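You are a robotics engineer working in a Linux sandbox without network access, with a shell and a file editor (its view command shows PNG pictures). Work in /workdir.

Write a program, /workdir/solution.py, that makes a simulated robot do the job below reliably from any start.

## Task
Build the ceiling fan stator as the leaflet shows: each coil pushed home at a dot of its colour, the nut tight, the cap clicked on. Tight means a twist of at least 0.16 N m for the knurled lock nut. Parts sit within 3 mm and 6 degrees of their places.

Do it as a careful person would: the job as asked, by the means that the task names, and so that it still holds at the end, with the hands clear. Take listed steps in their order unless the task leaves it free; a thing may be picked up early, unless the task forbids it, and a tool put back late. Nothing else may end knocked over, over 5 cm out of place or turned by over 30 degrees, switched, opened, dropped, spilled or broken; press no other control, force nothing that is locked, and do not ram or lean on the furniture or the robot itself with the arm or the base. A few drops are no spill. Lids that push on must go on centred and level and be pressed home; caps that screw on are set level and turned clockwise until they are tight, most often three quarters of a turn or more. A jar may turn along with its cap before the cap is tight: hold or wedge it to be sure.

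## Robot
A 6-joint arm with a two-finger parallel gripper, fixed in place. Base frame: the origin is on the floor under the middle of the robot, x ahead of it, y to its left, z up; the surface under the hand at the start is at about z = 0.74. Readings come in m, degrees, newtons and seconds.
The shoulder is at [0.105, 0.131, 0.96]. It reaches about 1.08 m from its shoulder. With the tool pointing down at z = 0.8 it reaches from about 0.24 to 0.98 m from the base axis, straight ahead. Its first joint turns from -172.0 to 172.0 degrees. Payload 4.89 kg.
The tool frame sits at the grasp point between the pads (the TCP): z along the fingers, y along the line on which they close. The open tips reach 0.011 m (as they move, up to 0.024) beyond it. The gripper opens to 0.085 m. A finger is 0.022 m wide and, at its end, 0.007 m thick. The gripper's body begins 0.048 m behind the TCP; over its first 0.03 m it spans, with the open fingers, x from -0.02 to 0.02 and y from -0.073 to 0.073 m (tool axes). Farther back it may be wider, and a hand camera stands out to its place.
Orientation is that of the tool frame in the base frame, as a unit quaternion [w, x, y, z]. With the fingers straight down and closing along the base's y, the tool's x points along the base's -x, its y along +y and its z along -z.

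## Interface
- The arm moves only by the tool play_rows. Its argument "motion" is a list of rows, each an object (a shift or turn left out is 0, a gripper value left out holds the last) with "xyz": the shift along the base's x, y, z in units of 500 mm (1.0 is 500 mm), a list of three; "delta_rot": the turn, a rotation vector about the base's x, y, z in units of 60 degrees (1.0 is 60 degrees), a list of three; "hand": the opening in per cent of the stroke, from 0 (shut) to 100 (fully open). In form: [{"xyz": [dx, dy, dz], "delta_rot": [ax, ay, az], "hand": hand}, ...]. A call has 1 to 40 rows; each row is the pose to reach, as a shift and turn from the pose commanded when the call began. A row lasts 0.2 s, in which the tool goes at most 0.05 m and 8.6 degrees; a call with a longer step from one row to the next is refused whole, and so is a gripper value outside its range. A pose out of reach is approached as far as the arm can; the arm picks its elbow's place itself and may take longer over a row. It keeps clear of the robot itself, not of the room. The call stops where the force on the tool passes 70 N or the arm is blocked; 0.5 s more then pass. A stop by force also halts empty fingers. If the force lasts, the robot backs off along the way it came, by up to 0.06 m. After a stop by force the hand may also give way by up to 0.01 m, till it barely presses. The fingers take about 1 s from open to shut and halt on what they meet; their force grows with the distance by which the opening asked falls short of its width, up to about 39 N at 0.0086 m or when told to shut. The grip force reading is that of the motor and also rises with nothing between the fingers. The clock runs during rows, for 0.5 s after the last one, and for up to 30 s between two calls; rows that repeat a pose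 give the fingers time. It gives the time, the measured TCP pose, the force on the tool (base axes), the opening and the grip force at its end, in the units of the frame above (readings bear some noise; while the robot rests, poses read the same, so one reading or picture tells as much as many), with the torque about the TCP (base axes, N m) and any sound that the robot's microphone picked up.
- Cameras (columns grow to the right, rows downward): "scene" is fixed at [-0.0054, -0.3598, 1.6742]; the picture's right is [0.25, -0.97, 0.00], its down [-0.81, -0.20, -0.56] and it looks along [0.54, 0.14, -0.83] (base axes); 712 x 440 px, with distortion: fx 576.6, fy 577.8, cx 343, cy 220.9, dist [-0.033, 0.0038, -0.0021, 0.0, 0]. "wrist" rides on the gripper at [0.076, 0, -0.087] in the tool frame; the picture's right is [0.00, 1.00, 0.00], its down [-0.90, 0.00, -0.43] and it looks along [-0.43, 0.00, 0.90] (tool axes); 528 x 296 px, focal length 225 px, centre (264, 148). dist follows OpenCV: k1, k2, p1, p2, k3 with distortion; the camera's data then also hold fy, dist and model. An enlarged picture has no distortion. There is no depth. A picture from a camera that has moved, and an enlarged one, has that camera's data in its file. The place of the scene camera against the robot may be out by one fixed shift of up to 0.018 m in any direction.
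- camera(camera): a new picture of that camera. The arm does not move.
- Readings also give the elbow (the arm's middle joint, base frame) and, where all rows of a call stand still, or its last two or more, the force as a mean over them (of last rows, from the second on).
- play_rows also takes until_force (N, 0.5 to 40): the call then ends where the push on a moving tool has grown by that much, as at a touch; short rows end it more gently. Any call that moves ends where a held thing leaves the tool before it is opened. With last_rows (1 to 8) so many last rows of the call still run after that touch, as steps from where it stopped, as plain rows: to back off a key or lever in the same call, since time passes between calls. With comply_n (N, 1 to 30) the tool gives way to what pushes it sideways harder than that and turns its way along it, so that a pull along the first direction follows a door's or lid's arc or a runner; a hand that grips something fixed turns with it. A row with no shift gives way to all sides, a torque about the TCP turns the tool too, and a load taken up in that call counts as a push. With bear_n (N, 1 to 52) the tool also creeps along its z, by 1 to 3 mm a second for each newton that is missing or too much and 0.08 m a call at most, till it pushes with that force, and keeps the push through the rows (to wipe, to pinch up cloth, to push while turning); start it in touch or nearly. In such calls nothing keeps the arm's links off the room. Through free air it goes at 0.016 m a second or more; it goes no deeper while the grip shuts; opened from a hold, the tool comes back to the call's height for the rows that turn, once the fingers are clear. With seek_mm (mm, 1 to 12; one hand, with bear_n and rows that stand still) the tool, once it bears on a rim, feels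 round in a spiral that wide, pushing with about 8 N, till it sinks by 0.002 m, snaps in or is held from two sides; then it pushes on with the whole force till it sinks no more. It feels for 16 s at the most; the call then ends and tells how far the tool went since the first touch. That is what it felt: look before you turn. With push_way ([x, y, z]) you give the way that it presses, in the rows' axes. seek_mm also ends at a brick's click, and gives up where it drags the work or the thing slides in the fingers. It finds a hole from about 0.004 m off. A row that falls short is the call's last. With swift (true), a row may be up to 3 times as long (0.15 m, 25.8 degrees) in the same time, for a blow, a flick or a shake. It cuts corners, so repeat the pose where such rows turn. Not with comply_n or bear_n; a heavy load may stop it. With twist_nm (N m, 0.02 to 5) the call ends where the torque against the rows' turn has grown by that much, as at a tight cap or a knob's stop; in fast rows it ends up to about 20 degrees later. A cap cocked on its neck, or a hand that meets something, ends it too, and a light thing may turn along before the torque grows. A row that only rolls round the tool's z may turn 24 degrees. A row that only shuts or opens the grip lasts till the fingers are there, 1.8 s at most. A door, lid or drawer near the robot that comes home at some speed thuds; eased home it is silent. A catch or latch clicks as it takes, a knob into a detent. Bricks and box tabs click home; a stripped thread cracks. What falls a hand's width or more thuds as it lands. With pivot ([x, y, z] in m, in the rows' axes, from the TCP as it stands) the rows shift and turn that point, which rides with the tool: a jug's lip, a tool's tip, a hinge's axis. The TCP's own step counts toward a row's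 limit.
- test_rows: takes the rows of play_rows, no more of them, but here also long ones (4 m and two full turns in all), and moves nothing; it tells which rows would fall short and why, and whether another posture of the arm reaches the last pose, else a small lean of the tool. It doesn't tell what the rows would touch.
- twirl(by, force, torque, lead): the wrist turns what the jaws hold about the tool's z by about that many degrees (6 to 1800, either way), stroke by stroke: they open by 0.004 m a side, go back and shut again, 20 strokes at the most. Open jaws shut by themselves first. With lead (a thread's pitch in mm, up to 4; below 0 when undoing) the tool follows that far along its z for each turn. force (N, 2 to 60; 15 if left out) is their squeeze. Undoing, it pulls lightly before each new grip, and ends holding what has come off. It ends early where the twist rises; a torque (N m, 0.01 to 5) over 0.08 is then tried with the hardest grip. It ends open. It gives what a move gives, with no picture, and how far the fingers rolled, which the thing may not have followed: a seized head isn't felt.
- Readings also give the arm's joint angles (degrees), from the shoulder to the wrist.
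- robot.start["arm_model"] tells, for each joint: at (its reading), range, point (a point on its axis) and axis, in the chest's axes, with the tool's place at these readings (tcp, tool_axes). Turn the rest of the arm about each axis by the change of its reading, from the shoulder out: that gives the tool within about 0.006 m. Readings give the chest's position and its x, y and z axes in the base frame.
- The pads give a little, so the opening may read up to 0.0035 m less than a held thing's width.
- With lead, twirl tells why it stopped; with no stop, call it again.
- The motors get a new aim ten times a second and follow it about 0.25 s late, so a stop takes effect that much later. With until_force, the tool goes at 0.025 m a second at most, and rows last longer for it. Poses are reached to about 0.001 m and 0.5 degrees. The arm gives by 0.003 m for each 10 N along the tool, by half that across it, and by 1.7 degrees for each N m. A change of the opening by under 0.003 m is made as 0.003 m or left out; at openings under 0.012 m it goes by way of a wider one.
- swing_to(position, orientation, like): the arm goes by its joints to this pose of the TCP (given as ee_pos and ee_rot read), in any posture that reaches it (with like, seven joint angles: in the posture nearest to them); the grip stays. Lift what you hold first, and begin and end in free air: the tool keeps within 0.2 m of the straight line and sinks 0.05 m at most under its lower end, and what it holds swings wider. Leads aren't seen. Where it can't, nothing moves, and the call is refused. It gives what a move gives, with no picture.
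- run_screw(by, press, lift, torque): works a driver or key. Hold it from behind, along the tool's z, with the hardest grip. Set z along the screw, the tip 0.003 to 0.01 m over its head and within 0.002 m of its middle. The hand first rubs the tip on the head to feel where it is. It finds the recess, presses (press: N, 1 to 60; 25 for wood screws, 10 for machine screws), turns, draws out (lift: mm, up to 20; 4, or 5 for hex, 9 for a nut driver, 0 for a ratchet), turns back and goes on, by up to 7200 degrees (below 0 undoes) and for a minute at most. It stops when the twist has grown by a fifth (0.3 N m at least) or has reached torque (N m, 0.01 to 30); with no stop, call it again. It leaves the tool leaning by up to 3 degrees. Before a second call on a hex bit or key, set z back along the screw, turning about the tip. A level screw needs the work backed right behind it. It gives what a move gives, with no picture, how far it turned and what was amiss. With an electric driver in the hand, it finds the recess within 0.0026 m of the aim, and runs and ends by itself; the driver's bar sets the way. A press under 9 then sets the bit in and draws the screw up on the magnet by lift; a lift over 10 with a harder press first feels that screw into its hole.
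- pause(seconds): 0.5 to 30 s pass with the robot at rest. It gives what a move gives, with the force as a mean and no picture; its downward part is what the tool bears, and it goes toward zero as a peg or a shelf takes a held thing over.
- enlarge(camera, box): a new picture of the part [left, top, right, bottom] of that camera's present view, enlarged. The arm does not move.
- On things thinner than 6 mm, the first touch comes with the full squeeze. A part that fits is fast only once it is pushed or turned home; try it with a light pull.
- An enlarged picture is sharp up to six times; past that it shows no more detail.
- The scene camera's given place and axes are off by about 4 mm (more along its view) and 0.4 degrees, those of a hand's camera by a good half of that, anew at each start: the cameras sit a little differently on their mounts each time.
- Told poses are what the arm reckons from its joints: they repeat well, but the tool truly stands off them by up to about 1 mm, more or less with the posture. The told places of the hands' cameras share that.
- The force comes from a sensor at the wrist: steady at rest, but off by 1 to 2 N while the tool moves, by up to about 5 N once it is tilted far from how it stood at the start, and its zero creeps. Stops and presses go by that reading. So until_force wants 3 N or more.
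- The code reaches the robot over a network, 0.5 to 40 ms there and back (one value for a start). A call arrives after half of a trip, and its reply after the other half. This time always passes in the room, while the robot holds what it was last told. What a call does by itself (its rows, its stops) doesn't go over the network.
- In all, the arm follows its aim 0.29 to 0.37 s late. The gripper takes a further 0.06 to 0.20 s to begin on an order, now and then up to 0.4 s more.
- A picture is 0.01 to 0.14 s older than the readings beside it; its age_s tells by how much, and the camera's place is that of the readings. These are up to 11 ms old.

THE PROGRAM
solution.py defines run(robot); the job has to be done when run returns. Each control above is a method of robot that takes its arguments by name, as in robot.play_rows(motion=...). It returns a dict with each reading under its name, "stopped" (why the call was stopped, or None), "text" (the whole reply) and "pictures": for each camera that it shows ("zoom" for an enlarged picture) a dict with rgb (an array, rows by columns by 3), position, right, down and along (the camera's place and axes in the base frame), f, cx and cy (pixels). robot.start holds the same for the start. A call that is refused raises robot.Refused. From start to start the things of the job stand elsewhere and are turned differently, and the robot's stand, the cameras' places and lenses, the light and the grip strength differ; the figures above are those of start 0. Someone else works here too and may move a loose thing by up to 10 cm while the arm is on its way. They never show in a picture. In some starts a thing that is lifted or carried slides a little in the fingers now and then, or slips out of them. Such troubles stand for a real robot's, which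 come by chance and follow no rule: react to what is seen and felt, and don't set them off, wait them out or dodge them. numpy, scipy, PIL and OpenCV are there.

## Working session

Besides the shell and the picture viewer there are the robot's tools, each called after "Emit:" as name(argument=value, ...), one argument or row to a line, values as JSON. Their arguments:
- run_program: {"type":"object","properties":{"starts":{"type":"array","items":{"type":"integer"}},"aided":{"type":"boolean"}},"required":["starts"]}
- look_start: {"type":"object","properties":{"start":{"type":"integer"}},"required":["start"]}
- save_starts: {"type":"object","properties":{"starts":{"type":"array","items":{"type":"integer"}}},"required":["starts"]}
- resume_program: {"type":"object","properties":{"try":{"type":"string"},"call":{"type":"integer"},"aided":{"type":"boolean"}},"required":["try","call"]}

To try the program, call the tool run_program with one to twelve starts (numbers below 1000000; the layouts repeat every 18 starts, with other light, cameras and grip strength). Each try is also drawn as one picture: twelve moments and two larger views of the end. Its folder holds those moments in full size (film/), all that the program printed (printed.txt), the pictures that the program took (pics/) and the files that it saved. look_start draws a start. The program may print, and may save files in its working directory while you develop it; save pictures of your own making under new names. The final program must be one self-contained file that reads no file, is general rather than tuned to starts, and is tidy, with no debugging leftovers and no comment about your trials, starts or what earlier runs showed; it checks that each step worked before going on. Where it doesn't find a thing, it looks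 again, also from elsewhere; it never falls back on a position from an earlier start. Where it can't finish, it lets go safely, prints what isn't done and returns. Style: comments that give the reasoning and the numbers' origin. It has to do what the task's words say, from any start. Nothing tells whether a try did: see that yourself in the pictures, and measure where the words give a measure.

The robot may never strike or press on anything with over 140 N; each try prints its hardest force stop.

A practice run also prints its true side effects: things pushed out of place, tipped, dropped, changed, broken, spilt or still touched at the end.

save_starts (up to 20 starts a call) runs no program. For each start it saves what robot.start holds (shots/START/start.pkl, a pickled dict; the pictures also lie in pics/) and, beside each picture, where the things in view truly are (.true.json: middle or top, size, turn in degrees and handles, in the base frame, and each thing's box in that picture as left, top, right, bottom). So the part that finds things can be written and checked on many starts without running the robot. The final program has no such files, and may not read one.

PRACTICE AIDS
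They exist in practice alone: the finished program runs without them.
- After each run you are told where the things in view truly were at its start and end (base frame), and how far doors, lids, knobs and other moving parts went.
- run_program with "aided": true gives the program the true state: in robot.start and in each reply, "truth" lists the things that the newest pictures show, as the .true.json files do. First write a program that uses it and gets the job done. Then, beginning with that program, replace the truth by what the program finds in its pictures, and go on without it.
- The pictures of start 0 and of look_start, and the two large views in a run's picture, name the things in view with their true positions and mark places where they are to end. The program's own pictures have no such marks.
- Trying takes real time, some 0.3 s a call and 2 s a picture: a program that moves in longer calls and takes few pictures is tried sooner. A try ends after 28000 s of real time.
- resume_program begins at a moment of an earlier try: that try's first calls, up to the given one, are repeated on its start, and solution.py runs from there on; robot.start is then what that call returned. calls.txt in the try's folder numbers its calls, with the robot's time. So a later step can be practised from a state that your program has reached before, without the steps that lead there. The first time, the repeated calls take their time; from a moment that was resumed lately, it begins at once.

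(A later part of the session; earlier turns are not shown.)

```bash
cd /workdir && cat src/80_build.py
```

```text
# ---------------------------------------------------------------- the assembly
# Heights over the core. A part's seat is where its underside ends: the spacer stands on the cup's
# 3 mm floor, and the cap's bore takes the shaft's last 13 mm.
SEATS = {CUP: 0.0, SPACER: 0.003, BEARING: 0.023, WASHER: 0.034, NUT: 0.036, CAP: 0.056}
THREAD_TOP = 0.055
# The height at which the finger tips meet a seated part, and an opening at which they pass the 15 mm
# shaft and still land on it.
PRESSED_AT = {CUP: (0.003, 0.021), SPACER: (0.023, 0.019), BEARING: (0.034, 0.024), WASHER: (0.036, 0.021),
              NUT: (0.0485, 0.024), CAP: (0.0742, 0.0)}
SEATED = 0.001          # a touch tells heights to about half of this
TIGHT = 0.24            # N m: the 0.16 asked for, and room for the sensor's drift
# Sideways and upward shifts for a coil that misses its tooth; the tooth's tip takes it in from 1.2 mm.
COIL_SEARCH = 0.0014 * np.array([(0, 0), (0, 1), (0, -1), (1, 0), (-1, 0), (1, 1), (-1, -1), (1, -1), (-1, 1),
                                 (0, 2), (0, -2)])


class Builder:
    """Takes the parts from the bench and mounts them."""

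    def __init__(self, robot):
        self.robot = robot
        self.arm = Arm(robot)
        self.eyes = Eyes(robot, self.arm)
        self.bench = self.core = None
        self.grasp = None        # of the part in the hand
        self.first_sight = None  # that part's pose in the hand, as seen right after gripping
        self.on_shaft = None     # the kind of part that has last been let go, or has fallen, onto the shaft
        self.shaken = False      # something has fallen near the coils since they were pushed home
        self.clicked = False     # the last press was answered by a snap
        self.failed_grasps = deque(maxlen=4)   # after four others, a grasp gets a second chance
        self.coil_shift = np.zeros(2)

    def get_bearings(self):
        self.core, phase = measure_stator(self.arm, self.eyes, *spot_stator(self.robot, self.arm, self.eyes))
        self.bench = Bench(self.arm, self.eyes, measure_board(self.arm, self.eyes, self.core, phase), phase)
        self.bench.survey(KINDS)

    def renew_bearings(self):
        """The board lies loose on the table and may have been shifted."""
        bench = self.bench
        self.core, bench.phase = measure_stator(self.arm, self.eyes, self.core, bench.phase, self.core[2])
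        bench.board = measure_board(self.arm, self.eyes, self.core, bench.phase)
        self.coil_shift = np.zeros(2)

    # ------------------------------------------------------------ taking and setting down
    def see_load(self):
        """How much lower than expected the held part shows between the fingers."""
        kind, tool = self.grasp.kind, self.arm.pose
        pose = tool * self.grasp.in_hand
        view = self.eyes.view(pose.p, 3.0, self.bench.board, [Part(kind, pose, 1.0, False)])
        drops = np.arange(-0.005, 0.018, 0.0002)
        evidence = match(kind, [view], pose.p - drops[:, None] * UP, np.tile(pose.R, (len(drops), 1, 1)), 1.0)[0]
        return drops[evidence.sum(1).argmax()]

    def pick(self, part, grasp):
        arm = self.arm
        above = backed_off(grasp.pose, APPROACH)
        self.bench.travel(above, grip=grasp.opening)
        # A touch in the last 3 mm is the ground, as round a washer that lies flat.
        if arm.feel(grasp.pose, 5, step=0.005) and np.linalg.norm(arm.pose.p - grasp.pose.p) > 0.003:
            self.failed_grasps.append(grasp.pose)
            arm.go(above)
            raise Trouble("a finger met something on its way down")
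        if not grasp.narrowest < arm.set_grip(0) < grasp.widest:
            self.failed_grasps.append(grasp.pose)
            self.bench.misses.append(part.pose.p)
            arm.set_grip(max(grasp.opening, arm.opening + 0.004))
            arm.go(above)
            raise Trouble("the fingers did not close on the " + part.kind.name)
        self.bench.take_away(part)
        grasp.in_hand = grasp.in_hand.shifted((0, 0, arm.aim.to_local(grasp.pose.p)[2]))
        grasp.width = max(grasp.width, arm.opening)
        self.grasp, arm.load_width = grasp, grasp.narrowest - 0.001
        if grasp.final and not grasp.kind.is_round:
            self.first_sight = self.see_load()
        # Straight up if there is room, so that a part that slips falls back where it lay.
        lifted, obstacles = arm.aim.shifted(UP * APPROACH), self.bench.obstacles()
        room = [min(obstacles.gap(pose, grasp.width, grasp) for pose in arm.line(arm.aim, end, 0.012))
                for end in (lifted, above)]
        arm.go(lifted if room[0] >= min(room[1], ROOMY) - 0.001 else above, step=0.02)

    def allow_for_slide(self):
        """A coil may slide down in the fingers on its way. Comparing with the picture taken when they
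        closed cancels the fit's bias; what is under 1.5 mm is noise, and the tooth takes it in."""
        slide = self.see_load() - self.first_sight
        if slide > 0.0015:
            self.grasp.in_hand = self.grasp.in_hand.shifted((0, 0, slide))
            self.first_sight += slide
        if slide > 0.009:   # about half of what the pads held: the coil would tip over at the tooth
            raise Trouble("the coil has slid too far in the fingers")

    def set_down(self):
        """Put the held part on a free spot of the board, or else back where it lay."""
        arm, bench, grasp = self.arm, self.bench, self.grasp
        pose = plan_set_down(grasp, bench.obstacles(), arm.aim.p)
        if pose is None:
            pose = grasp.pose
            self.failed_grasps.append(pose)
        bench.travel(pose.shifted(UP * 0.02), load=grasp)
        arm.feel(pose.shifted(-UP * 0.003), 3.5, step=0.002)
        placed = Part(grasp.kind, arm.pose * grasp.in_hand, 1.0, True)
        self.let_go(0.012)
        bench.parts.append(placed)
        arm.go(backed_off(arm.aim, APPROACH), step=0.02)

    def let_go(self, by):
        self.arm.set_grip(self.grasp.width + by)
        self.grasp = None

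    def fetch(self, kind):
        """Take a part of this kind upright from above, standing it up first if need be."""
        for _ in range(5):
            part = self.bench.locate(kind)
            if part is None:
                raise Stuck("no loose " + kind.name + " is to be seen")
            plan = plan_grasp(part, self.bench.obstacles(without=part), self.failed_grasps)
            if plan is None:
                self.bench.misses.append(part.pose.p)
                raise Trouble("the hand cannot get at the " + kind.name)
            self.pick(part, plan[1])
            if self.grasp.final:
                return
            self.set_down()
        raise Trouble("the " + kind.name + " will not stand")

    def free_hand(self):
        """Set down what is held and rise; if a part has dropped, look where it has gone."""
        arm = self.arm
        if self.grasp and arm.load_width:
            self.set_down()
        dropped, where = self.grasp, arm.pose.p
        if dropped:
            self.let_go(0.0)   # the emptied fingers may have shut on the shaft or on a tooth
        arm.go(arm.aim.shifted(UP * max(0.0, TABLE_Z + CORE_HEIGHT + 0.12 - where[2])), step=0.02)
        if dropped:
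            bench, kind = self.bench, dropped.kind
            bench.scan(np.r_[where[:2], bench.board.top + 0.01], [kind])
            seen = any(part.kind is kind and part.quality > SURE and bench.board.inside_by(part.pose.p) > 0
                       for part in bench.parts)
            if bench.board.from_shaft(where) < 0.015 and not seen:
                self.on_shaft = kind
            self.shaken |= bench.board.from_shaft(where) < STATOR_RADIUS + kind.half[0]

    # ------------------------------------------------------------ coils
    def at_tooth(self, number):
        """Tool orientation at a tooth: the camera outside, unless the last joint cannot get there."""
        tooth = self.bench.tooth(number, 0.08)
        R = tool_down(heading_of(tooth.R[:, 0]))
        return R if abs(self.arm.kinematics.roll_of(Pose(tooth.p, R))) < ROLL_LIMIT - 3 else turn(UP, 180) @ R

    def mount_coil(self, number):
        """Slide a coil two thirds onto its tooth; any farther, the fingers would jam between its
        neighbours. Then push it home."""
        arm, bench, R = self.arm, self.bench, self.at_tooth(number)
        self.fetch(COILS[DOT_COLOURS[number]])

        def holding_at(radius, shift):
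            place = bench.tooth(number, radius).p + R[:, 1] * shift[0] + UP * shift[1]
            return Pose(place - R @ self.grasp.in_hand.p, R)

        bench.travel(holding_at(0.11, self.coil_shift), load=self.grasp)
        for attempt, shift in enumerate(self.coil_shift + COIL_SEARCH):
            if attempt < 2:
                self.allow_for_slide()
            arm.go(holding_at(0.0885, shift), step=0.02)
            # The hole's chamfer takes up to 8 N to pull the arm into line.
            if not arm.feel(holding_at(0.081, shift), 9, step=0.001):
                arm.feel(holding_at(0.0715, shift), 9, step=0.002)
            if bench.board.from_shaft(arm.pose.to_world(self.grasp.in_hand.p)) < 0.0735:
                break
            arm.go(holding_at(0.0885, shift), step=0.01)
        else:
            arm.go(holding_at(0.11, shift), step=0.01)
            raise Misfit("the coil does not go onto its tooth")
        self.coil_shift = (self.coil_shift + shift) / 2
        self.let_go(0.004)
        # Leaving upward, the fingers cannot drag a neighbour off its seat.
        arm.go(arm.aim.shifted(UP * 0.026), step=0.013)
        if not self.push_home(number):
            raise Trouble("the coil did not stay on its tooth")

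    def push_home(self, number):
        """Push on the coil's outer flange with the fingers astride the tooth, which is 12 mm wide.
        The coil slides freely, and the whole board would from about 25 N on, so the push is gentle.
        Returns whether there was a coil."""
        arm, bench, R = self.arm, self.bench, self.at_tooth(number)

        def pushing_at(radius):
            # Half the coil and half a finger lie between the coil's middle and the TCP.
            return Pose(bench.tooth(number, radius + 0.022).p + R[:, 1] * self.coil_shift[0] + UP * 0.018, R)

        ready, over = pushing_at(0.078), pushing_at(0.078).shifted(UP * 0.026)
        if np.linalg.norm(arm.aim.p - over.p) > 0.08 or np.linalg.norm(turn_between(arm.aim.R, R)) > 45:
            bench.travel(over, grip=0.016)
        arm.follow(arm.line(arm.aim, over, 0.02) + arm.line(over, ready, 0.013), grip=0.016)
        for force in (4, 8, 12):
            met = arm.feel(pushing_at(COIL_HOME - 0.004), force, creep=0.006)
            short = bench.board.from_shaft(arm.pose.p) - 0.022 - COIL_HOME
            if short < 0.0015:
                break
            arm.go(arm.aim.shifted(ready.p - pushing_at(0.074).p), step=0.004)
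        arm.follow(arm.line(arm.aim, ready, 0.01) + arm.line(ready, over, 0.013))
        if short >= 0.0015:
            raise Stuck(f"a coil stays {1000 * short:.1f} mm off its seat")
        return met

    def reseat_coils(self):
        """Nothing but friction holds a coil, and mounting its neighbours may have shifted it."""
        for number in range(12):
            if not self.push_home(number):
                self.mount_coil(number)
        self.shaken = False

    def recheck_coils(self):
        if self.shaken:
            self.reseat_coils()

    # ------------------------------------------------------------ parts on the shaft
    def on_axis(self, height):
        """The tool over the shaft with its TCP this far over the core, the last joint mid-range."""
        return self.arm.kinematics.with_roll(self.core + UP * height, -UP, 0.0)

    def thread_on(self, kind, force):
        """Bring a part over the shaft, lower it till it is on its seat or meets `force`, and let go.
        If it lands on the shaft's top or on the thread's shoulder, it feels its way in."""
        arm, bench = self.arm, self.bench
        if self.on_shaft is kind:
            return
        self.fetch(kind)
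        foot = self.grasp.in_hand.p + (0, 0, kind.half[2])

        def holding_at(height):
            axis = self.on_axis(height)
            return axis.shifted(-axis.R @ foot)

        def height():
            return arm.pose.to_world(foot)[2] - self.core[2]

        over = holding_at(SHAFT_HEIGHT + 0.014)   # clear of the shaft even if the part slides down in the fingers
        beside = over.shifted(unit((arm.aim.p - self.core) * (1, 1, 0)) * BYPASS)
        bench.travel(beside.shifted(-UP * 0.06), load=self.grasp)
        arm.follow(arm.line(arm.aim, beside, 0.03) + arm.line(beside, over, 0.04))
        rim = (THREAD_TOP if kind is not CAP else SHAFT_HEIGHT - 0.004) - 0.003
        for _ in range(3):
            # The aim lies deeper by what the arm gives, a millimetre for 3 N.
            if not arm.feel(holding_at(SEATS[kind] - force / 3000), force) or height() < rim:
                break
            arm.go(holding_at(height() + 0.001), step=0.002)
            arm.bear(force, 1.0, seek_mm=3)
            if height() < rim:
                arm.feel(arm.aim.shifted(UP * (SEATS[kind] - height() - 0.002)), 5)
                break
            if kind is BEARING and height() < THREAD_TOP + 0.001:
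                break   # its press fit begins here
        else:
            arm.go(over, step=0.01)
            arm.go(beside, step=0.03)
            raise Misfit("the " + kind.name + " does not go onto the shaft")
        self.on_shaft = kind
        self.let_go(0.006)

    def touch(self, kind, force=0):
        """Lower the finger tips onto the part on the shaft, press with `force`, and rise again.
        Returns how far over its seat they met it."""
        arm, (top, opening) = self.arm, PRESSED_AT[kind]
        tips = tip_reach(opening)
        clear = self.on_axis(SHAFT_HEIGHT + 0.03 + tips)
        if self.bench.board.from_shaft(arm.aim.p) > 0.005:
            self.bench.travel(clear)
        if np.linalg.norm(arm.aim.p - clear.p) > 0.001:
            arm.go(clear, step=0.02)
        arm.set_grip(opening)
        arm.feel(self.on_axis(top + tips - 0.003), 4, step=0.004)
        over = arm.pose.p[2] - tips - self.core[2] - top
        missing = over < -min(0.002, kind.half[2])
        if force and not missing:
            arm.bear(force, 4.0)
            self.clicked = arm.heard("snap")
        # Tips that have slid down beside the part must not lift it. Inside the cup, opening would.
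        if kind is not CUP:
            arm.set_grip(arm.opening + 0.008)
        arm.go(clear, step=0.02)
        if missing:
            self.on_shaft = None
            raise Trouble("the " + kind.name + " is not on the shaft")
        return over

    def press_home(self, kind, forces):
        """Press with one force after the other till the part has clicked or is on its seat, and return
        how far it stays over that. The fingers splay under load, so a light touch does the measuring."""
        for force in forces:
            self.touch(kind, force)
            over = 0.0 if self.clicked else self.touch(kind)
            if over < SEATED:
                break
        return over

    def mount_ring(self, kind):
        """Cup, spacer, bearing or washer. Only the bearing is a press fit, and it may take more than
        the 23 N at which a part slides in the fingers, so the tips finish the job. The spacer's
        wall is too thin to press on; the bearing pushes it home."""
        self.thread_on(kind, 18 if kind is BEARING else 8)
        if kind is SPACER:
            self.touch(kind)
            return
        over = self.press_home(kind, (30, 36, 45, 52) if kind is BEARING else (10, 25, 45))
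        if over > 2 * SEATED:
            raise Stuck(f"the {kind.name} stays {1000 * over:.1f} mm off its seat")

    def holds_twist(self):
        """Grip the nut and turn it a little; tight, it answers with the full twist."""
        arm = self.arm
        arm.go(self.on_axis(SEATS[NUT] + 0.003 + tip_reach(2 * NUT.half[0])), grip=0.046, step=0.01)
        idle = arm.reading["wrist_torque"][2]
        arm.set_grip(0)
        for _ in range(12):
            arm.play([Pose(arm.aim.p, turn(-UP, 1.0) @ arm.aim.R)] * 2)
            twist = arm.reading["wrist_torque"][2] - idle
            if twist > TIGHT - 0.03:
                break
        arm.set_grip(0.046)
        return twist > TIGHT - 0.03

    def mount_nut(self):
        arm = self.arm
        self.thread_on(NUT, 6)
        over = self.touch(NUT)
        arm.go(arm.aim, grip=0.046)
        arm.go(self.on_axis(SEATS[NUT] + over + 0.003 + tip_reach(2 * NUT.half[0])), step=0.01)
        # The nut has 7 mm of thread to run down, which takes some six turns.
        for _ in range(5):
            reply = arm.take(self.robot.twirl(by=1200, force=15, torque=TIGHT, lead=1.5))
            arm.grip = arm.opening
            if reply["stopped"]:
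                arm.go(self.on_axis(SHAFT_HEIGHT + 0.035), step=0.02)
                if self.holds_twist():
                    break
        else:
            raise Stuck("the nut does not get tight")
        over = self.touch(NUT)
        if over > 2 * SEATED:
            raise Stuck(f"the nut is tight {1000 * over:.1f} mm off its seat")

    def mount_cap(self):
        """The cap comes to rest 1.4 mm over its seat and snaps on from there."""
        self.thread_on(CAP, 8)
        if self.press_home(CAP, (30, 45, 52)) >= SEATED:
            raise Stuck("the cap did not click")

    # ------------------------------------------------------------ the whole job
    def steps(self):
        """The leaflet's steps as (name, method, arguments...)."""
        steps = [("finding the stator", self.get_bearings)]
        for colour in ("red", "yellow", "blue"):
            teeth = [number for number in range(12) if DOT_COLOURS[number] == colour]
            steps += [(f"{colour} coil on tooth {number + 1}", self.mount_coil, number) for number in teeth]
        steps.append(("pushing all coils home", self.reseat_coils))
        steps += [(kind.name, self.mount_ring, kind) for kind in (CUP, SPACER, BEARING, WASHER)]
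        return steps + [("nut", self.mount_nut), ("cap", self.mount_cap), ("last check", self.recheck_coils)]

    def persist(self, step, *args):
        """Run a step, starting it afresh after each trouble."""
        trouble = None
        for _ in range(14):
            try:
                if trouble:
                    self.free_hand()
                if isinstance(trouble, Misfit):
                    self.renew_bearings()
                return step(*args)
            except (Trouble, self.robot.Refused) as error:
                trouble = error
                print("Trying again:", trouble)
        raise Stuck(trouble)

    def clear_off(self):
        """Leave the hand empty, open and well above the work."""
        for _ in range(3):
            try:
                self.free_hand()
                self.arm.go(self.arm.aim.shifted(UP * 0.08), grip=OPEN)
                return
            except (Trouble, self.robot.Refused) as error:
                print("While clearing off:", error)
```

```bash
cd /workdir && cat src/60_plan.py src/70_bench.py
```

```text
# ---------------------------------------------------------------- keeping clear of things
SHAFT_HEIGHT = 0.069   # over the core
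ROOMY = 0.005          # a gap that the errors of arm and pictures do not use up


def thin_out(points, cell):
    """One point per cube of this size, and the number of points that each stands for."""
    cubes = np.floor(points / cell).astype(np.int64) @ (1, 1 << 16, 1 << 32)
    _, index, counts = np.unique(cubes, return_index=True, return_counts=True)
    return points[index], counts


def fixed_points(board):
    """Points on the board's upper edge and on the stator with its coils and shaft."""
    edge = board.grid(0.002)
    edge = np.vstack([edge[0], edge[-1], edge[:, 0], edge[:, -1]] * 3)   # thrice, so as not to pass for strays
    disc = level_grid(board.core, STATOR_RADIUS, 0.004)
    disc[..., 2] += COIL_RISE * (board.from_shaft(disc) > 0.045)
    shaft = [board.core + level(h) * 0.008 + UP * z for h in range(0, 360, 45)
             for z in np.arange(0, SHAFT_HEIGHT + 0.006, 0.004)]
    return np.vstack([edge, disc[board.from_shaft(disc) < STATOR_RADIUS], shaft])


def leaflet_points(board, cloud):
    """The leaflet leans back by 30 degrees behind the board and is 0.26 m high, but the scans show
    only its foot. It is continued from there, also sideways, where the wall stands behind it."""
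    slope, behind = np.tan(np.radians(30)), board.low[1] - 0.02
    u, v, z = board.frame.to_local(cloud).T
    seen = (v < behind) & (z > 0.02)
    u, feet = np.r_[u[seen], 0.0], np.r_[(v + slope * z)[seen], behind]
    points = []
    for place in np.arange(board.low[0] - 0.25, board.high[0] + 0.25, 0.01):
        foot = np.median(feet[np.argsort(np.abs(u - place))[:200]])
        points += [(place, foot - slope * height, height) for height in np.arange(0.05, 0.265, 0.01)]
    return board.frame.to_world(np.array(points))


def hand_boxes(opening):
    """Lower and upper corners of boxes in the tool frame that hold the hand's half with y > 0.
    All but the first two have 4 mm to spare, as their sizes are less sure."""
    y, tip = opening / 2, tip_reach(opening)
    boxes = np.array([
        [-0.011, y, tip - 0.019, 0.011, y + 0.008, tip],             # end of the finger
        [-0.0135, y, tip - 0.038, 0.0135, y + 0.018, tip - 0.019],   # its root
        [-0.024, 0, tip - 0.055, 0.024, y + 0.037, tip - 0.038],     # links
        [-0.024, 0, -0.078, 0.024, 0.074, tip - 0.055],              # body
        [-0.044, 0, -0.110, 0.044, 0.074, -0.074],
        [-0.049, 0, -0.230, 0.049, 0.049, -0.110],                   # flange and force sensor
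        [0.040, 0, -0.125, 0.100, 0.021, -0.066]])                   # camera
    return boxes[:, :3], boxes[:, 3:]


class Obstacles:
    """Points on everything that the hand must not touch, and the ground under them."""

    def __init__(self, points, board, kinematics):
        self.points, self.board, self.kinematics = points.astype(np.float32), board, kinematics
        self.tree = cKDTree(points)

    def gap(self, pose, opening, load=None):
        """The room round hand, wrist and `load` (a Grasp) at this pose; -1 if it is out of reach."""
        if not self.kinematics.reaches(pose):
            return -1.0
        low, high = hand_boxes(opening)
        if load:
            half = np.abs(load.in_hand.R) @ load.kind.half
            low, high = np.vstack([low, load.in_hand.p - half]), np.vstack([high, load.in_hand.p + half])
        local = pose.to_local(self.points)
        local[:, 1] = np.abs(local[:, 1])
        local = local[((local > low.min(0) - 0.012) & (local < high.max(0) + 0.012)).all(1), None]
        gaps = np.r_[np.maximum(low - local, local - high).max(-1).min(-1), [0.012] * 3]
        # The ground's height is known to a millimetre, so less room will do there.
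        picks = np.array(list(product((0, 1), repeat=3)), bool)[:, None]
        corners = np.where(picks, high, low).reshape(-1, 3)
        corners = pose.to_world(np.vstack([corners, corners * (1, -1, 1)]))
        over_ground = (corners[:, 2] - self.board.ground(corners)).min() + 0.003
        # Wrist housings and forearm are balls of 70 mm.
        joints = self.kinematics.solve(pose)[1]
        balls = np.vstack([joints[:3], joints[2] + np.outer((0.2, 0.4), joints[3] - joints[2])])
        round_arm = min(self.tree.query(balls, k=[3])[0].min(), balls[:, 2].min() - self.board.top) - 0.07
        # The two nearest points may be strays of the stereo matcher.
        return float(min(np.partition(gaps, 2)[2], over_ground, round_arm))

    def approach_gap(self, pose, opening, least):
        """The same for the way in along the fingers, and for the way down to that. The search ends
        at the first gap under `least`."""
        back, gap = [backed_off(pose, share * APPROACH) for share in (0, 0.5, 1)], np.inf
        for station in back + [back[-1].shifted(UP * 0.05)]:
            gap = min(gap, self.gap(station, opening))
            if gap < least:
                break
        return gap


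# ---------------------------------------------------------------- choosing a grasp
APPROACH = 0.035
STAND_TILTS = (-58, 35)   # beyond these tilts the hand's body or its camera comes down to the board
SIDES = [level(heading) for heading in (0, 90, 180, 270)]
# How far the finger tips pass a part's middle. They stay 2 mm or more over its foot, and over the
# cup's rim when they bring the spacer.
TIPS_PAST = {CUP: 0.0015, SPACER: 0.001, BEARING: 0.003, WASHER: 0.003, NUT: 0.0035, CAP: 0.005,
             **{kind: 0.006 for kind in COILS.values()}}
# Where no square grasp has room or is in reach, the pads may close askew and turn the part as they do.
ASKEW_WAYS = [unit(level(heading) + UP * rise) for heading in range(0, 360, 15) for rise in (0, -0.3, 0.3)]
ASKEW_COST = 5


def backed_off(pose, by):
    return pose.shifted(-pose.R[:, 2] * by)


class Pinch:
    """What pads that close along y do to a part: they meet it at the width `extent` and turn it by
    `skew` degrees till it is square to them, at `pose` and with `width`."""

    def __init__(self, part, y):
        kind = part.kind
        R = frame_on(part.pose.R[:, 2], y + 1e-6) if kind.is_round else part.pose.R
        nearest = np.abs(y @ R).argmax()
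        axis = R[:, nearest] * np.sign(y @ R[:, nearest])
        self.part, self.y, self.skew = part, y, angle_between(y, axis)
        self.width, self.extent = 2 * kind.half[nearest], 2 * kind.depth_below(frame_on(y).T @ R)
        self.pose = Pose(part.pose.p, Rotation.align_vectors([y], [axis])[0].as_matrix() @ R)


class Grasp:
    """A way to take a part. Only a part that is taken squarely from above while it stands upright
    is `final`, fit to be mounted; any other is set down on the board first. The washer is too
    thin for that, but its wide hole passes the shaft even if it is held a little aslant."""

    def __init__(self, pinch, R, past, spare):
        self.pinch, self.kind, self.width = pinch, pinch.part.kind, pinch.width
        self.opening = min(OPEN, pinch.extent + 2 * spare)
        self.pose = Pose(pinch.pose.p - R[:, 2] * (tip_reach(self.width) - past), R)
        self.in_hand = self.pose.inverse() * pinch.pose
        # The openings that the held part may give: the pads yield by up to 3.5 mm, and a coil taken
        # over its corners may turn either way, to 22 or 28 mm.
        self.narrowest, self.widest = self.width - 0.0035 - 0.006 * (pinch.skew > 30), pinch.extent + 0.0015
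        along_hole = not self.kind.is_round and abs(self.in_hand.R[1, 0]) > 0.5
        self.final = pinch.part.upright and pinch.skew < 1 and R[2, 2] < -0.9999 and past > 0 and not along_hole
        self.final |= self.kind is WASHER and abs(self.in_hand.R[2, 2]) > 0.975

    def tilt_to_lay(self, ups):
        """The least tilt of the hand that makes one of these directions of the part point up, if any."""
        ups = [self.in_hand.R @ up for up in ups]
        tilts = [np.degrees(np.arctan2(-up[0], -up[2])) for up in ups if abs(up[1]) < 0.15]
        return min((t for t in tilts if STAND_TILTS[0] <= t <= STAND_TILTS[1]), key=abs, default=None)

    def set_down_plan(self):
        """(grasps still needed after this one, tilt of the hand) for setting the part down: upright
        if that can be done, else on a side to be stood up from there, else as it lay."""
        for grasps, ups in ((1, self.kind.tops), (2, SIDES)):
            tilt = self.tilt_to_lay(ups)
            if tilt is not None:
                return grasps, tilt
        return 3, np.clip(np.degrees(np.arcsin(-self.pose.R[2, 0])), *STAND_TILTS)


def square_ways(part):
    """The ways in which the pads can close flat on a part."""
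    R = part.pose.R
    if part.kind.is_round:
        return [frame_on(R[:, 2], UP + (1e-6, 0, 0)) @ level(heading) for heading in range(0, 360, 15)]
    return [*R.T, *-R.T]


def grasp_options(part, ways_to_close):
    """(cost, Grasp) pairs. The cost counts 4 for each step still to come, and a little for awkwardness."""
    depths = range(3 if TIPS_PAST[part.kind] >= 0.005 else 1)
    for pinch in (Pinch(part, y) for y in ways_to_close if abs(y[2]) < 0.7):
        y, down = pinch.y, frame_on(pinch.y, -UP)[:, 0]
        for tilt in (0, 10, -10, 20, -20, 28, -30, 33, -38, -45, -51, -56):
            z = turn(y, -tilt) @ down
            R = np.column_stack([np.cross(y, z), y, z])
            # A shallow grip and a narrow opening are for tight spots, such as beside the board's edge.
            for shallow, tight in product(depths, (0, 1)):
                grasp = Grasp(pinch, R, TIPS_PAST[part.kind] - 0.004 * shallow, 0.003 if tight else 0.006)
                # A washer that has been set down flat takes several tries to pick up.
                steps = 0 if grasp.final else grasp.set_down_plan()[0] + 2 * (part.kind is WASHER)
                awkward = abs(tilt) / 30 + 3 * abs(y[2]) + 1.5 * (shallow + tight) + pinch.skew / 10
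                yield 4 * steps + awkward + ASKEW_COST * (pinch.skew > 1), grasp


def plan_grasp(part, obstacles, failed=(), askew=True):
    """The (cost, Grasp) that is cheapest once lack of room is counted in; None if there is none.
    Grasps like those at the poses `failed` are shunned."""
    best = None
    for ways_to_close in (square_ways(part), ASKEW_WAYS if askew else []):
        for cost, grasp in sorted(grasp_options(part, ways_to_close), key=first):
            if best and cost >= best[0]:
                break
            gap = obstacles.approach_gap(grasp.pose, grasp.opening, -0.008)
            if gap < -0.008:
                continue
            cost += 0.5 * (1000 * max(0.0, ROOMY - gap)) ** 2 + abs(obstacles.kinematics.roll_of(grasp.pose)) / 200
            cost += 10 * sum(np.linalg.norm(pose.p - grasp.pose.p) < 0.02
                             and abs(pose.R[:, 1] @ grasp.pose.R[:, 1]) > 0.95
                             and angle_between(pose.R[:, 2], grasp.pose.R[:, 2]) < 15 for pose in failed)
            if best is None or cost < best[0]:
                best = (cost, grasp)
        if best and best[0] < ASKEW_COST + 8:
            break
    return best


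def plan_set_down(grasp, obstacles, near):
    """The tool pose that sets the held part on a free spot of the board from which the next grasp
    is easy, or None."""
    board, (grasps, tilt) = obstacles.board, grasp.set_down_plan()
    spots = board.grid(0.015, inset=0.015 + grasp.kind.half[0]).reshape(-1, 3)
    on_board = obstacles.points[obstacles.points[:, 2] > board.top + 0.003]
    room = cKDTree(on_board[:, :2]).query(spots[:, :2], k=[3])[0][:, 0] - grasp.kind.half[0]
    merit = np.minimum(room, 0.05) - 0.04 * np.linalg.norm((spots - near)[:, :2], axis=1)
    enough = 1.0 + 5.5 * (grasps - 1)   # the cost of a plain next grasp
    best, tried = None, 0
    for spot in spots[np.argsort(-merit)[:180:3]]:
        for swing in (0, 30, -30, 60, -60, 90, -90, 120, -120, 150, -150):
            R = tool_down(heading_of(-spot) + swing, tilt)
            lying = Pose(spot + UP * grasp.kind.depth_below(R @ grasp.in_hand.R), R @ grasp.in_hand.R)
            pose = Pose(lying.p - R @ grasp.in_hand.p, R)
            # The hand comes down by feel, so a finger may touch the board a little before the part.
            early = UP * (0.011 if grasp.kind is WASHER else 0.005)
            if obstacles.approach_gap(pose.shifted(early), grasp.width + 0.012, ROOMY) < ROOMY:
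                continue
            flat = min(laid_flat(grasp.kind, lying.R), key=lambda F: np.linalg.norm(turn_between(F, lying.R)))
            then = plan_grasp(Part(grasp.kind, Pose(lying.p, flat), 1.0, True), obstacles, askew=False)
            if then and (best is None or then[0] < best[0]):
                best = (then[0], pose)
            tried += 1
            if best and (best[0] < enough or tried >= 30):
                return best[1]


def round_the_stator(start, end, core, radius):
    """Corners of the level way from start to end that keeps this far from the shaft."""
    a, b = (start - core)[:2], (end - core)[:2]
    sweep = (heading_of(b) - heading_of(a) + 180) % 360 - 180
    normal = np.array([b[1] - a[1], a[0] - b[0]])
    corners = []
    for share in np.linspace(0, 1, 2 + int(abs(sweep) / 12))[1:-1]:
        out = level(heading_of(a) + share * sweep)
        straight = (normal @ a) / (normal @ out[:2])
        corners.append(np.r_[core[:2], start[2] + share * (end[2] - start[2])] + out * max(radius, straight))
    return corners


# ---------------------------------------------------------------- what lies on the bench
COIL_HOME = 0.0585      # from the shaft to the middle of a coil that lies against the hub
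TOOTH_DROP = 0.0066     # from the core's top to the middle of a tooth
BYPASS = STATOR_RADIUS + 0.05   # from the shaft to a hand that passes the coils at their own height
MAYBE, SURE = 0.12, 0.3   # qualities of a fit: worth a close look; taken for a true part


class Bench:
    """Keeps track of the loose parts and the obstacles, and moves the hand between them."""

    def __init__(self, arm, eyes, board, phase):
        self.arm, self.eyes, self.board, self.phase = arm, eyes, board, phase
        self.cloud = np.zeros((0, 3))
        self.parts = []
        self.surveys = 0
        self.misses = []   # places where a part was not found or could not be taken

    def obstacles(self, without=None):
        """Known parts count with their true shape, everything else as stereo shows it."""
        cloud, shapes = self.cloud, [fixed_points(self.board), leaflet_points(self.board, self.cloud)]
        for part in self.parts:
            if part.quality >= SURE:
                cloud = self.apart_from(part, cloud)
                if part is not without:
                    shapes.append(part.pose.to_world(part.kind.samples[3.5][:, :3]))
        return Obstacles(np.vstack([cloud, *shapes]), self.board, self.arm.kinematics)

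    def apart_from(self, part, cloud):
        """Stereo fattens outlines by up to 10 mm. Beside the board, such points may also belong to
        the things that a part has rolled against, so fewer are dropped there."""
        margin = np.where(self.board.inside_by(cloud) > -0.005, 0.011, 0.005)
        return cloud[part.kind.outside_by(part.pose, cloud) > margin]

    def take_away(self, part):
        self.cloud = self.apart_from(part, self.cloud)
        self.parts.remove(part)

    def tooth(self, number, radius=COIL_HOME):
        """The pose of a coil on this tooth, its middle that far from the shaft."""
        heading = self.phase + 30 * number
        return Pose(self.board.core + level(heading) * radius - UP * TOOTH_DROP, turn(UP, heading))

    def travel(self, goal, grip=None, load=None):
        """Up, across and down to `goal`. A load goes low and round the stator, so that it neither
        falls far nor onto the work if it slips."""
        arm, obstacles, core = self.arm, self.obstacles(), self.board.core
        opening = load.width if load else OPEN
        best = None
        heights = (0.012, 0.03, 0.055, 0.125) if load else (0.11, 0.18)   # of the TCP over the core
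        for height, turning in product(heights, ((0, 1), (0.5, 1), (0, 0.5))):
            start, end = (pose.shifted(UP * max(0.0, core[2] + height - pose.p[2])) for pose in (arm.aim, goal))
            via = round_the_stator(start.p, end.p, core, BYPASS) if load else ()
            poses = arm.line(start, end, 0.03 if load else 0.048, via, turning)
            gap = min(obstacles.gap(pose, opening, load) for pose in poses)
            if best is None or gap > best[0] + 0.002:
                best = (gap, start, poses)
            if gap > 0.009:
                break
        _, start, poses = best
        if start.p[2] > arm.aim.p[2] + 0.001:
            arm.go(start, step=0.03)
        arm.follow(poses, grip)
        if poses[-1].p[2] > goal.p[2] + 0.0001:
            arm.go(goal, step=0.03)

    def look(self, target, distance, headings, stations):
        """Views of `target` from stations (shift sideways, zoom) in a row; the first two make a
        stereo pair. Far targets need a tilted hand. Returns None if no stance will do."""
        obstacles = self.obstacles()
        headings = sorted(headings, key=lambda heading: level(heading) @ target)[:2]
        for tilt, heading, farther in product(range(0, 50, 5), headings, (0, 0.05)):
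            middle = stance(target, distance + farther, heading, tilt)
            inward = middle.R[:, 1] * (np.sign(middle.R[:, 1] @ (self.board.core - target)) or 1)
            poses = [middle.shifted(inward * shift) for shift, _ in stations]
            if all(obstacles.gap(pose, OPEN) > 0.01 for pose in poses):
                break
        else:
            return None
        views = []
        for pose, (_, zoom) in zip(poses, stations):
            self.travel(pose, grip=OPEN)
            views.append(self.eyes.view(target, zoom, self.board, self.parts))
        self.note_obstacles(*sorted(views[:2], key=lambda view: view.pose.p @ middle.R[:, 1]), distance + farther)
        return views

    def note_obstacles(self, left, right, distance):
        points, colours = stereo_cloud(left, right, 0.45 * distance, 1.5 * distance)
        # Bare wood has too little pattern to be matched; the board is known anyway.
        tint = colour_features(colours * (BOARD_RGB / left.wood)) - colour_features(BOARD_RGB)
        bare = (np.abs(tint) < (0.03, 0.03, 0.35)).all(-1)
        bare &= self.board.inside_by(left.on_level(left.project(points), self.board.top)) > -0.002
        points = points[~bare & (points[:, 2] > self.board.ground(points) + 0.02 * distance)]
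        points, counts = thin_out(points, 0.003)
        # What these pictures show replaces what was known, except for tall things: they may be thin
        # enough to be missed.
        old = self.cloud
        stale = left.shows(old, 5) & right.shows(old, 5) & (old[:, 2] < self.board.top + 0.05)
        self.cloud = thin_out(np.vstack([points[counts >= 4], old[~stale]]), 0.003)[0]

    def is_loose(self, part):
        """Tells a loose part from one that is mounted, from the stator's own colours, and from the
        top of some tall thing beside the board."""
        place, board = part.pose.p, self.board
        if board.from_shaft(place) < 0.012 or board.inside_by(place) < -0.16:
            return False
        if board.inside_by(place) < 0 and place[2] - part.kind.depth_below(part.pose.R) > board.top + 0.015:
            return False
        return part.kind.is_round or all(np.linalg.norm(place - self.tooth(n).p) > 0.016 for n in range(12))

    def note_part(self, part, kinds):
        """Add a part to the list, unless one of these kinds at its place explains the pictures better."""
        rivals = [other for other in self.parts if other.kind in kinds and other.overlaps(part)]
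        if part.quality > MAYBE and self.is_loose(part) and all(o.quality < part.quality for o in rivals):
            self.parts = [other for other in self.parts if other not in rivals] + [part]

    def scan(self, target, kinds, skew=20):
        """Note the parts of these kinds within some 0.18 m of `target` along the board, 0.12 m across.
        The pair is taken askew to the board, since stereo misses edges that run along its base."""
        views = self.look(target, 0.35, self.phase + skew + np.array([90, -90]), ((-0.03, 1.85), (0.03, 1.85)))
        for kind in kinds if views else ():
            for guess in find_blobs(kind, views, self.board, target, 0.26)[:12]:
                if self.board.inside_by(guess) > -0.16 and all(view.shows(guess, 10) for view in views):
                    self.note_part(fit_part(kind, views, guess, self.board, False), kinds)

    def survey(self, kinds):
        """Scan the board and its surroundings, each time from other places than the last."""
        board, again = self.board, self.surveys % 2
        self.surveys += 1
        (u0, v0), (u1, v1) = board.low + (0.04, 0.06), board.high - (0.02, 0.03)
        along = np.linspace(u0 - 0.06 * again, u1 + 0.04 * again, 3 + again)
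        across = np.linspace(v0 - 0.02 * again, v1 + 0.03 * again, 2 + again)
        for i, u in enumerate(along):
            for v in across[::1 if i % 2 else -1]:
                self.scan(board.frame.to_world([u, v, 0.01]), kinds, -20 if again else 20)

    def misses_at(self, part):
        return sum(np.linalg.norm(place - part.pose.p) < 0.015 for place in self.misses)

    def examine(self, guess):
        """Look closely at a part from the list, just before it is taken, since it may have been
        moved. The third view, from well aside, tells its tilt. Returns the part as it is, or None."""
        kind, target = guess.kind, guess.pose.p
        swing = (45, 20, 70)[self.misses_at(guess) % 3]   # after a miss it looks from elsewhere
        views = self.look(target, 0.26, self.phase + np.arange(swing, 360, 90), ((-0.025, 2), (0.025, 2), (0.14, 3)))
        self.parts.remove(guess)
        places = []
        if views:
            places = [np.r_[target[:2], self.board.support(target)]]
            places += [blob for blob in find_blobs(kind, views[:2], self.board, target, 0.05)
                       if 0.008 < np.linalg.norm((blob - target)[:2]) < 0.035]
        for place in places:
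            part = fit_part(kind, views, place, self.board, True)
            if part.quality > SURE and self.is_loose(part):
                self.parts = [other for other in self.parts if not other.overlaps(part)] + [part]
                return part
        self.misses.append(target)
        if guess.quality > SURE:
            self.scan(target, [kind], -20)
        return None

    def locate(self, kind):
        """A loose part of this kind, freshly seen: an easy one first, to make room for the others."""
        def effort(part):
            awkward = not part.upright or self.board.inside_by(part.pose.p) < 0
            ease = 0.5 * awkward + self.board.from_shaft(part.pose.p)
            return 0.4 * self.misses_at(part) + (2 - part.quality if part.quality < SURE or kind.is_round else ease)

        for search in range(3):
            if search:
                self.survey([kind])
            for _ in range(5):
                known = [part for part in self.parts if part.kind is kind]
                part = known and self.examine(min(known, key=effort))
                if part:
                    return part
        return None
```

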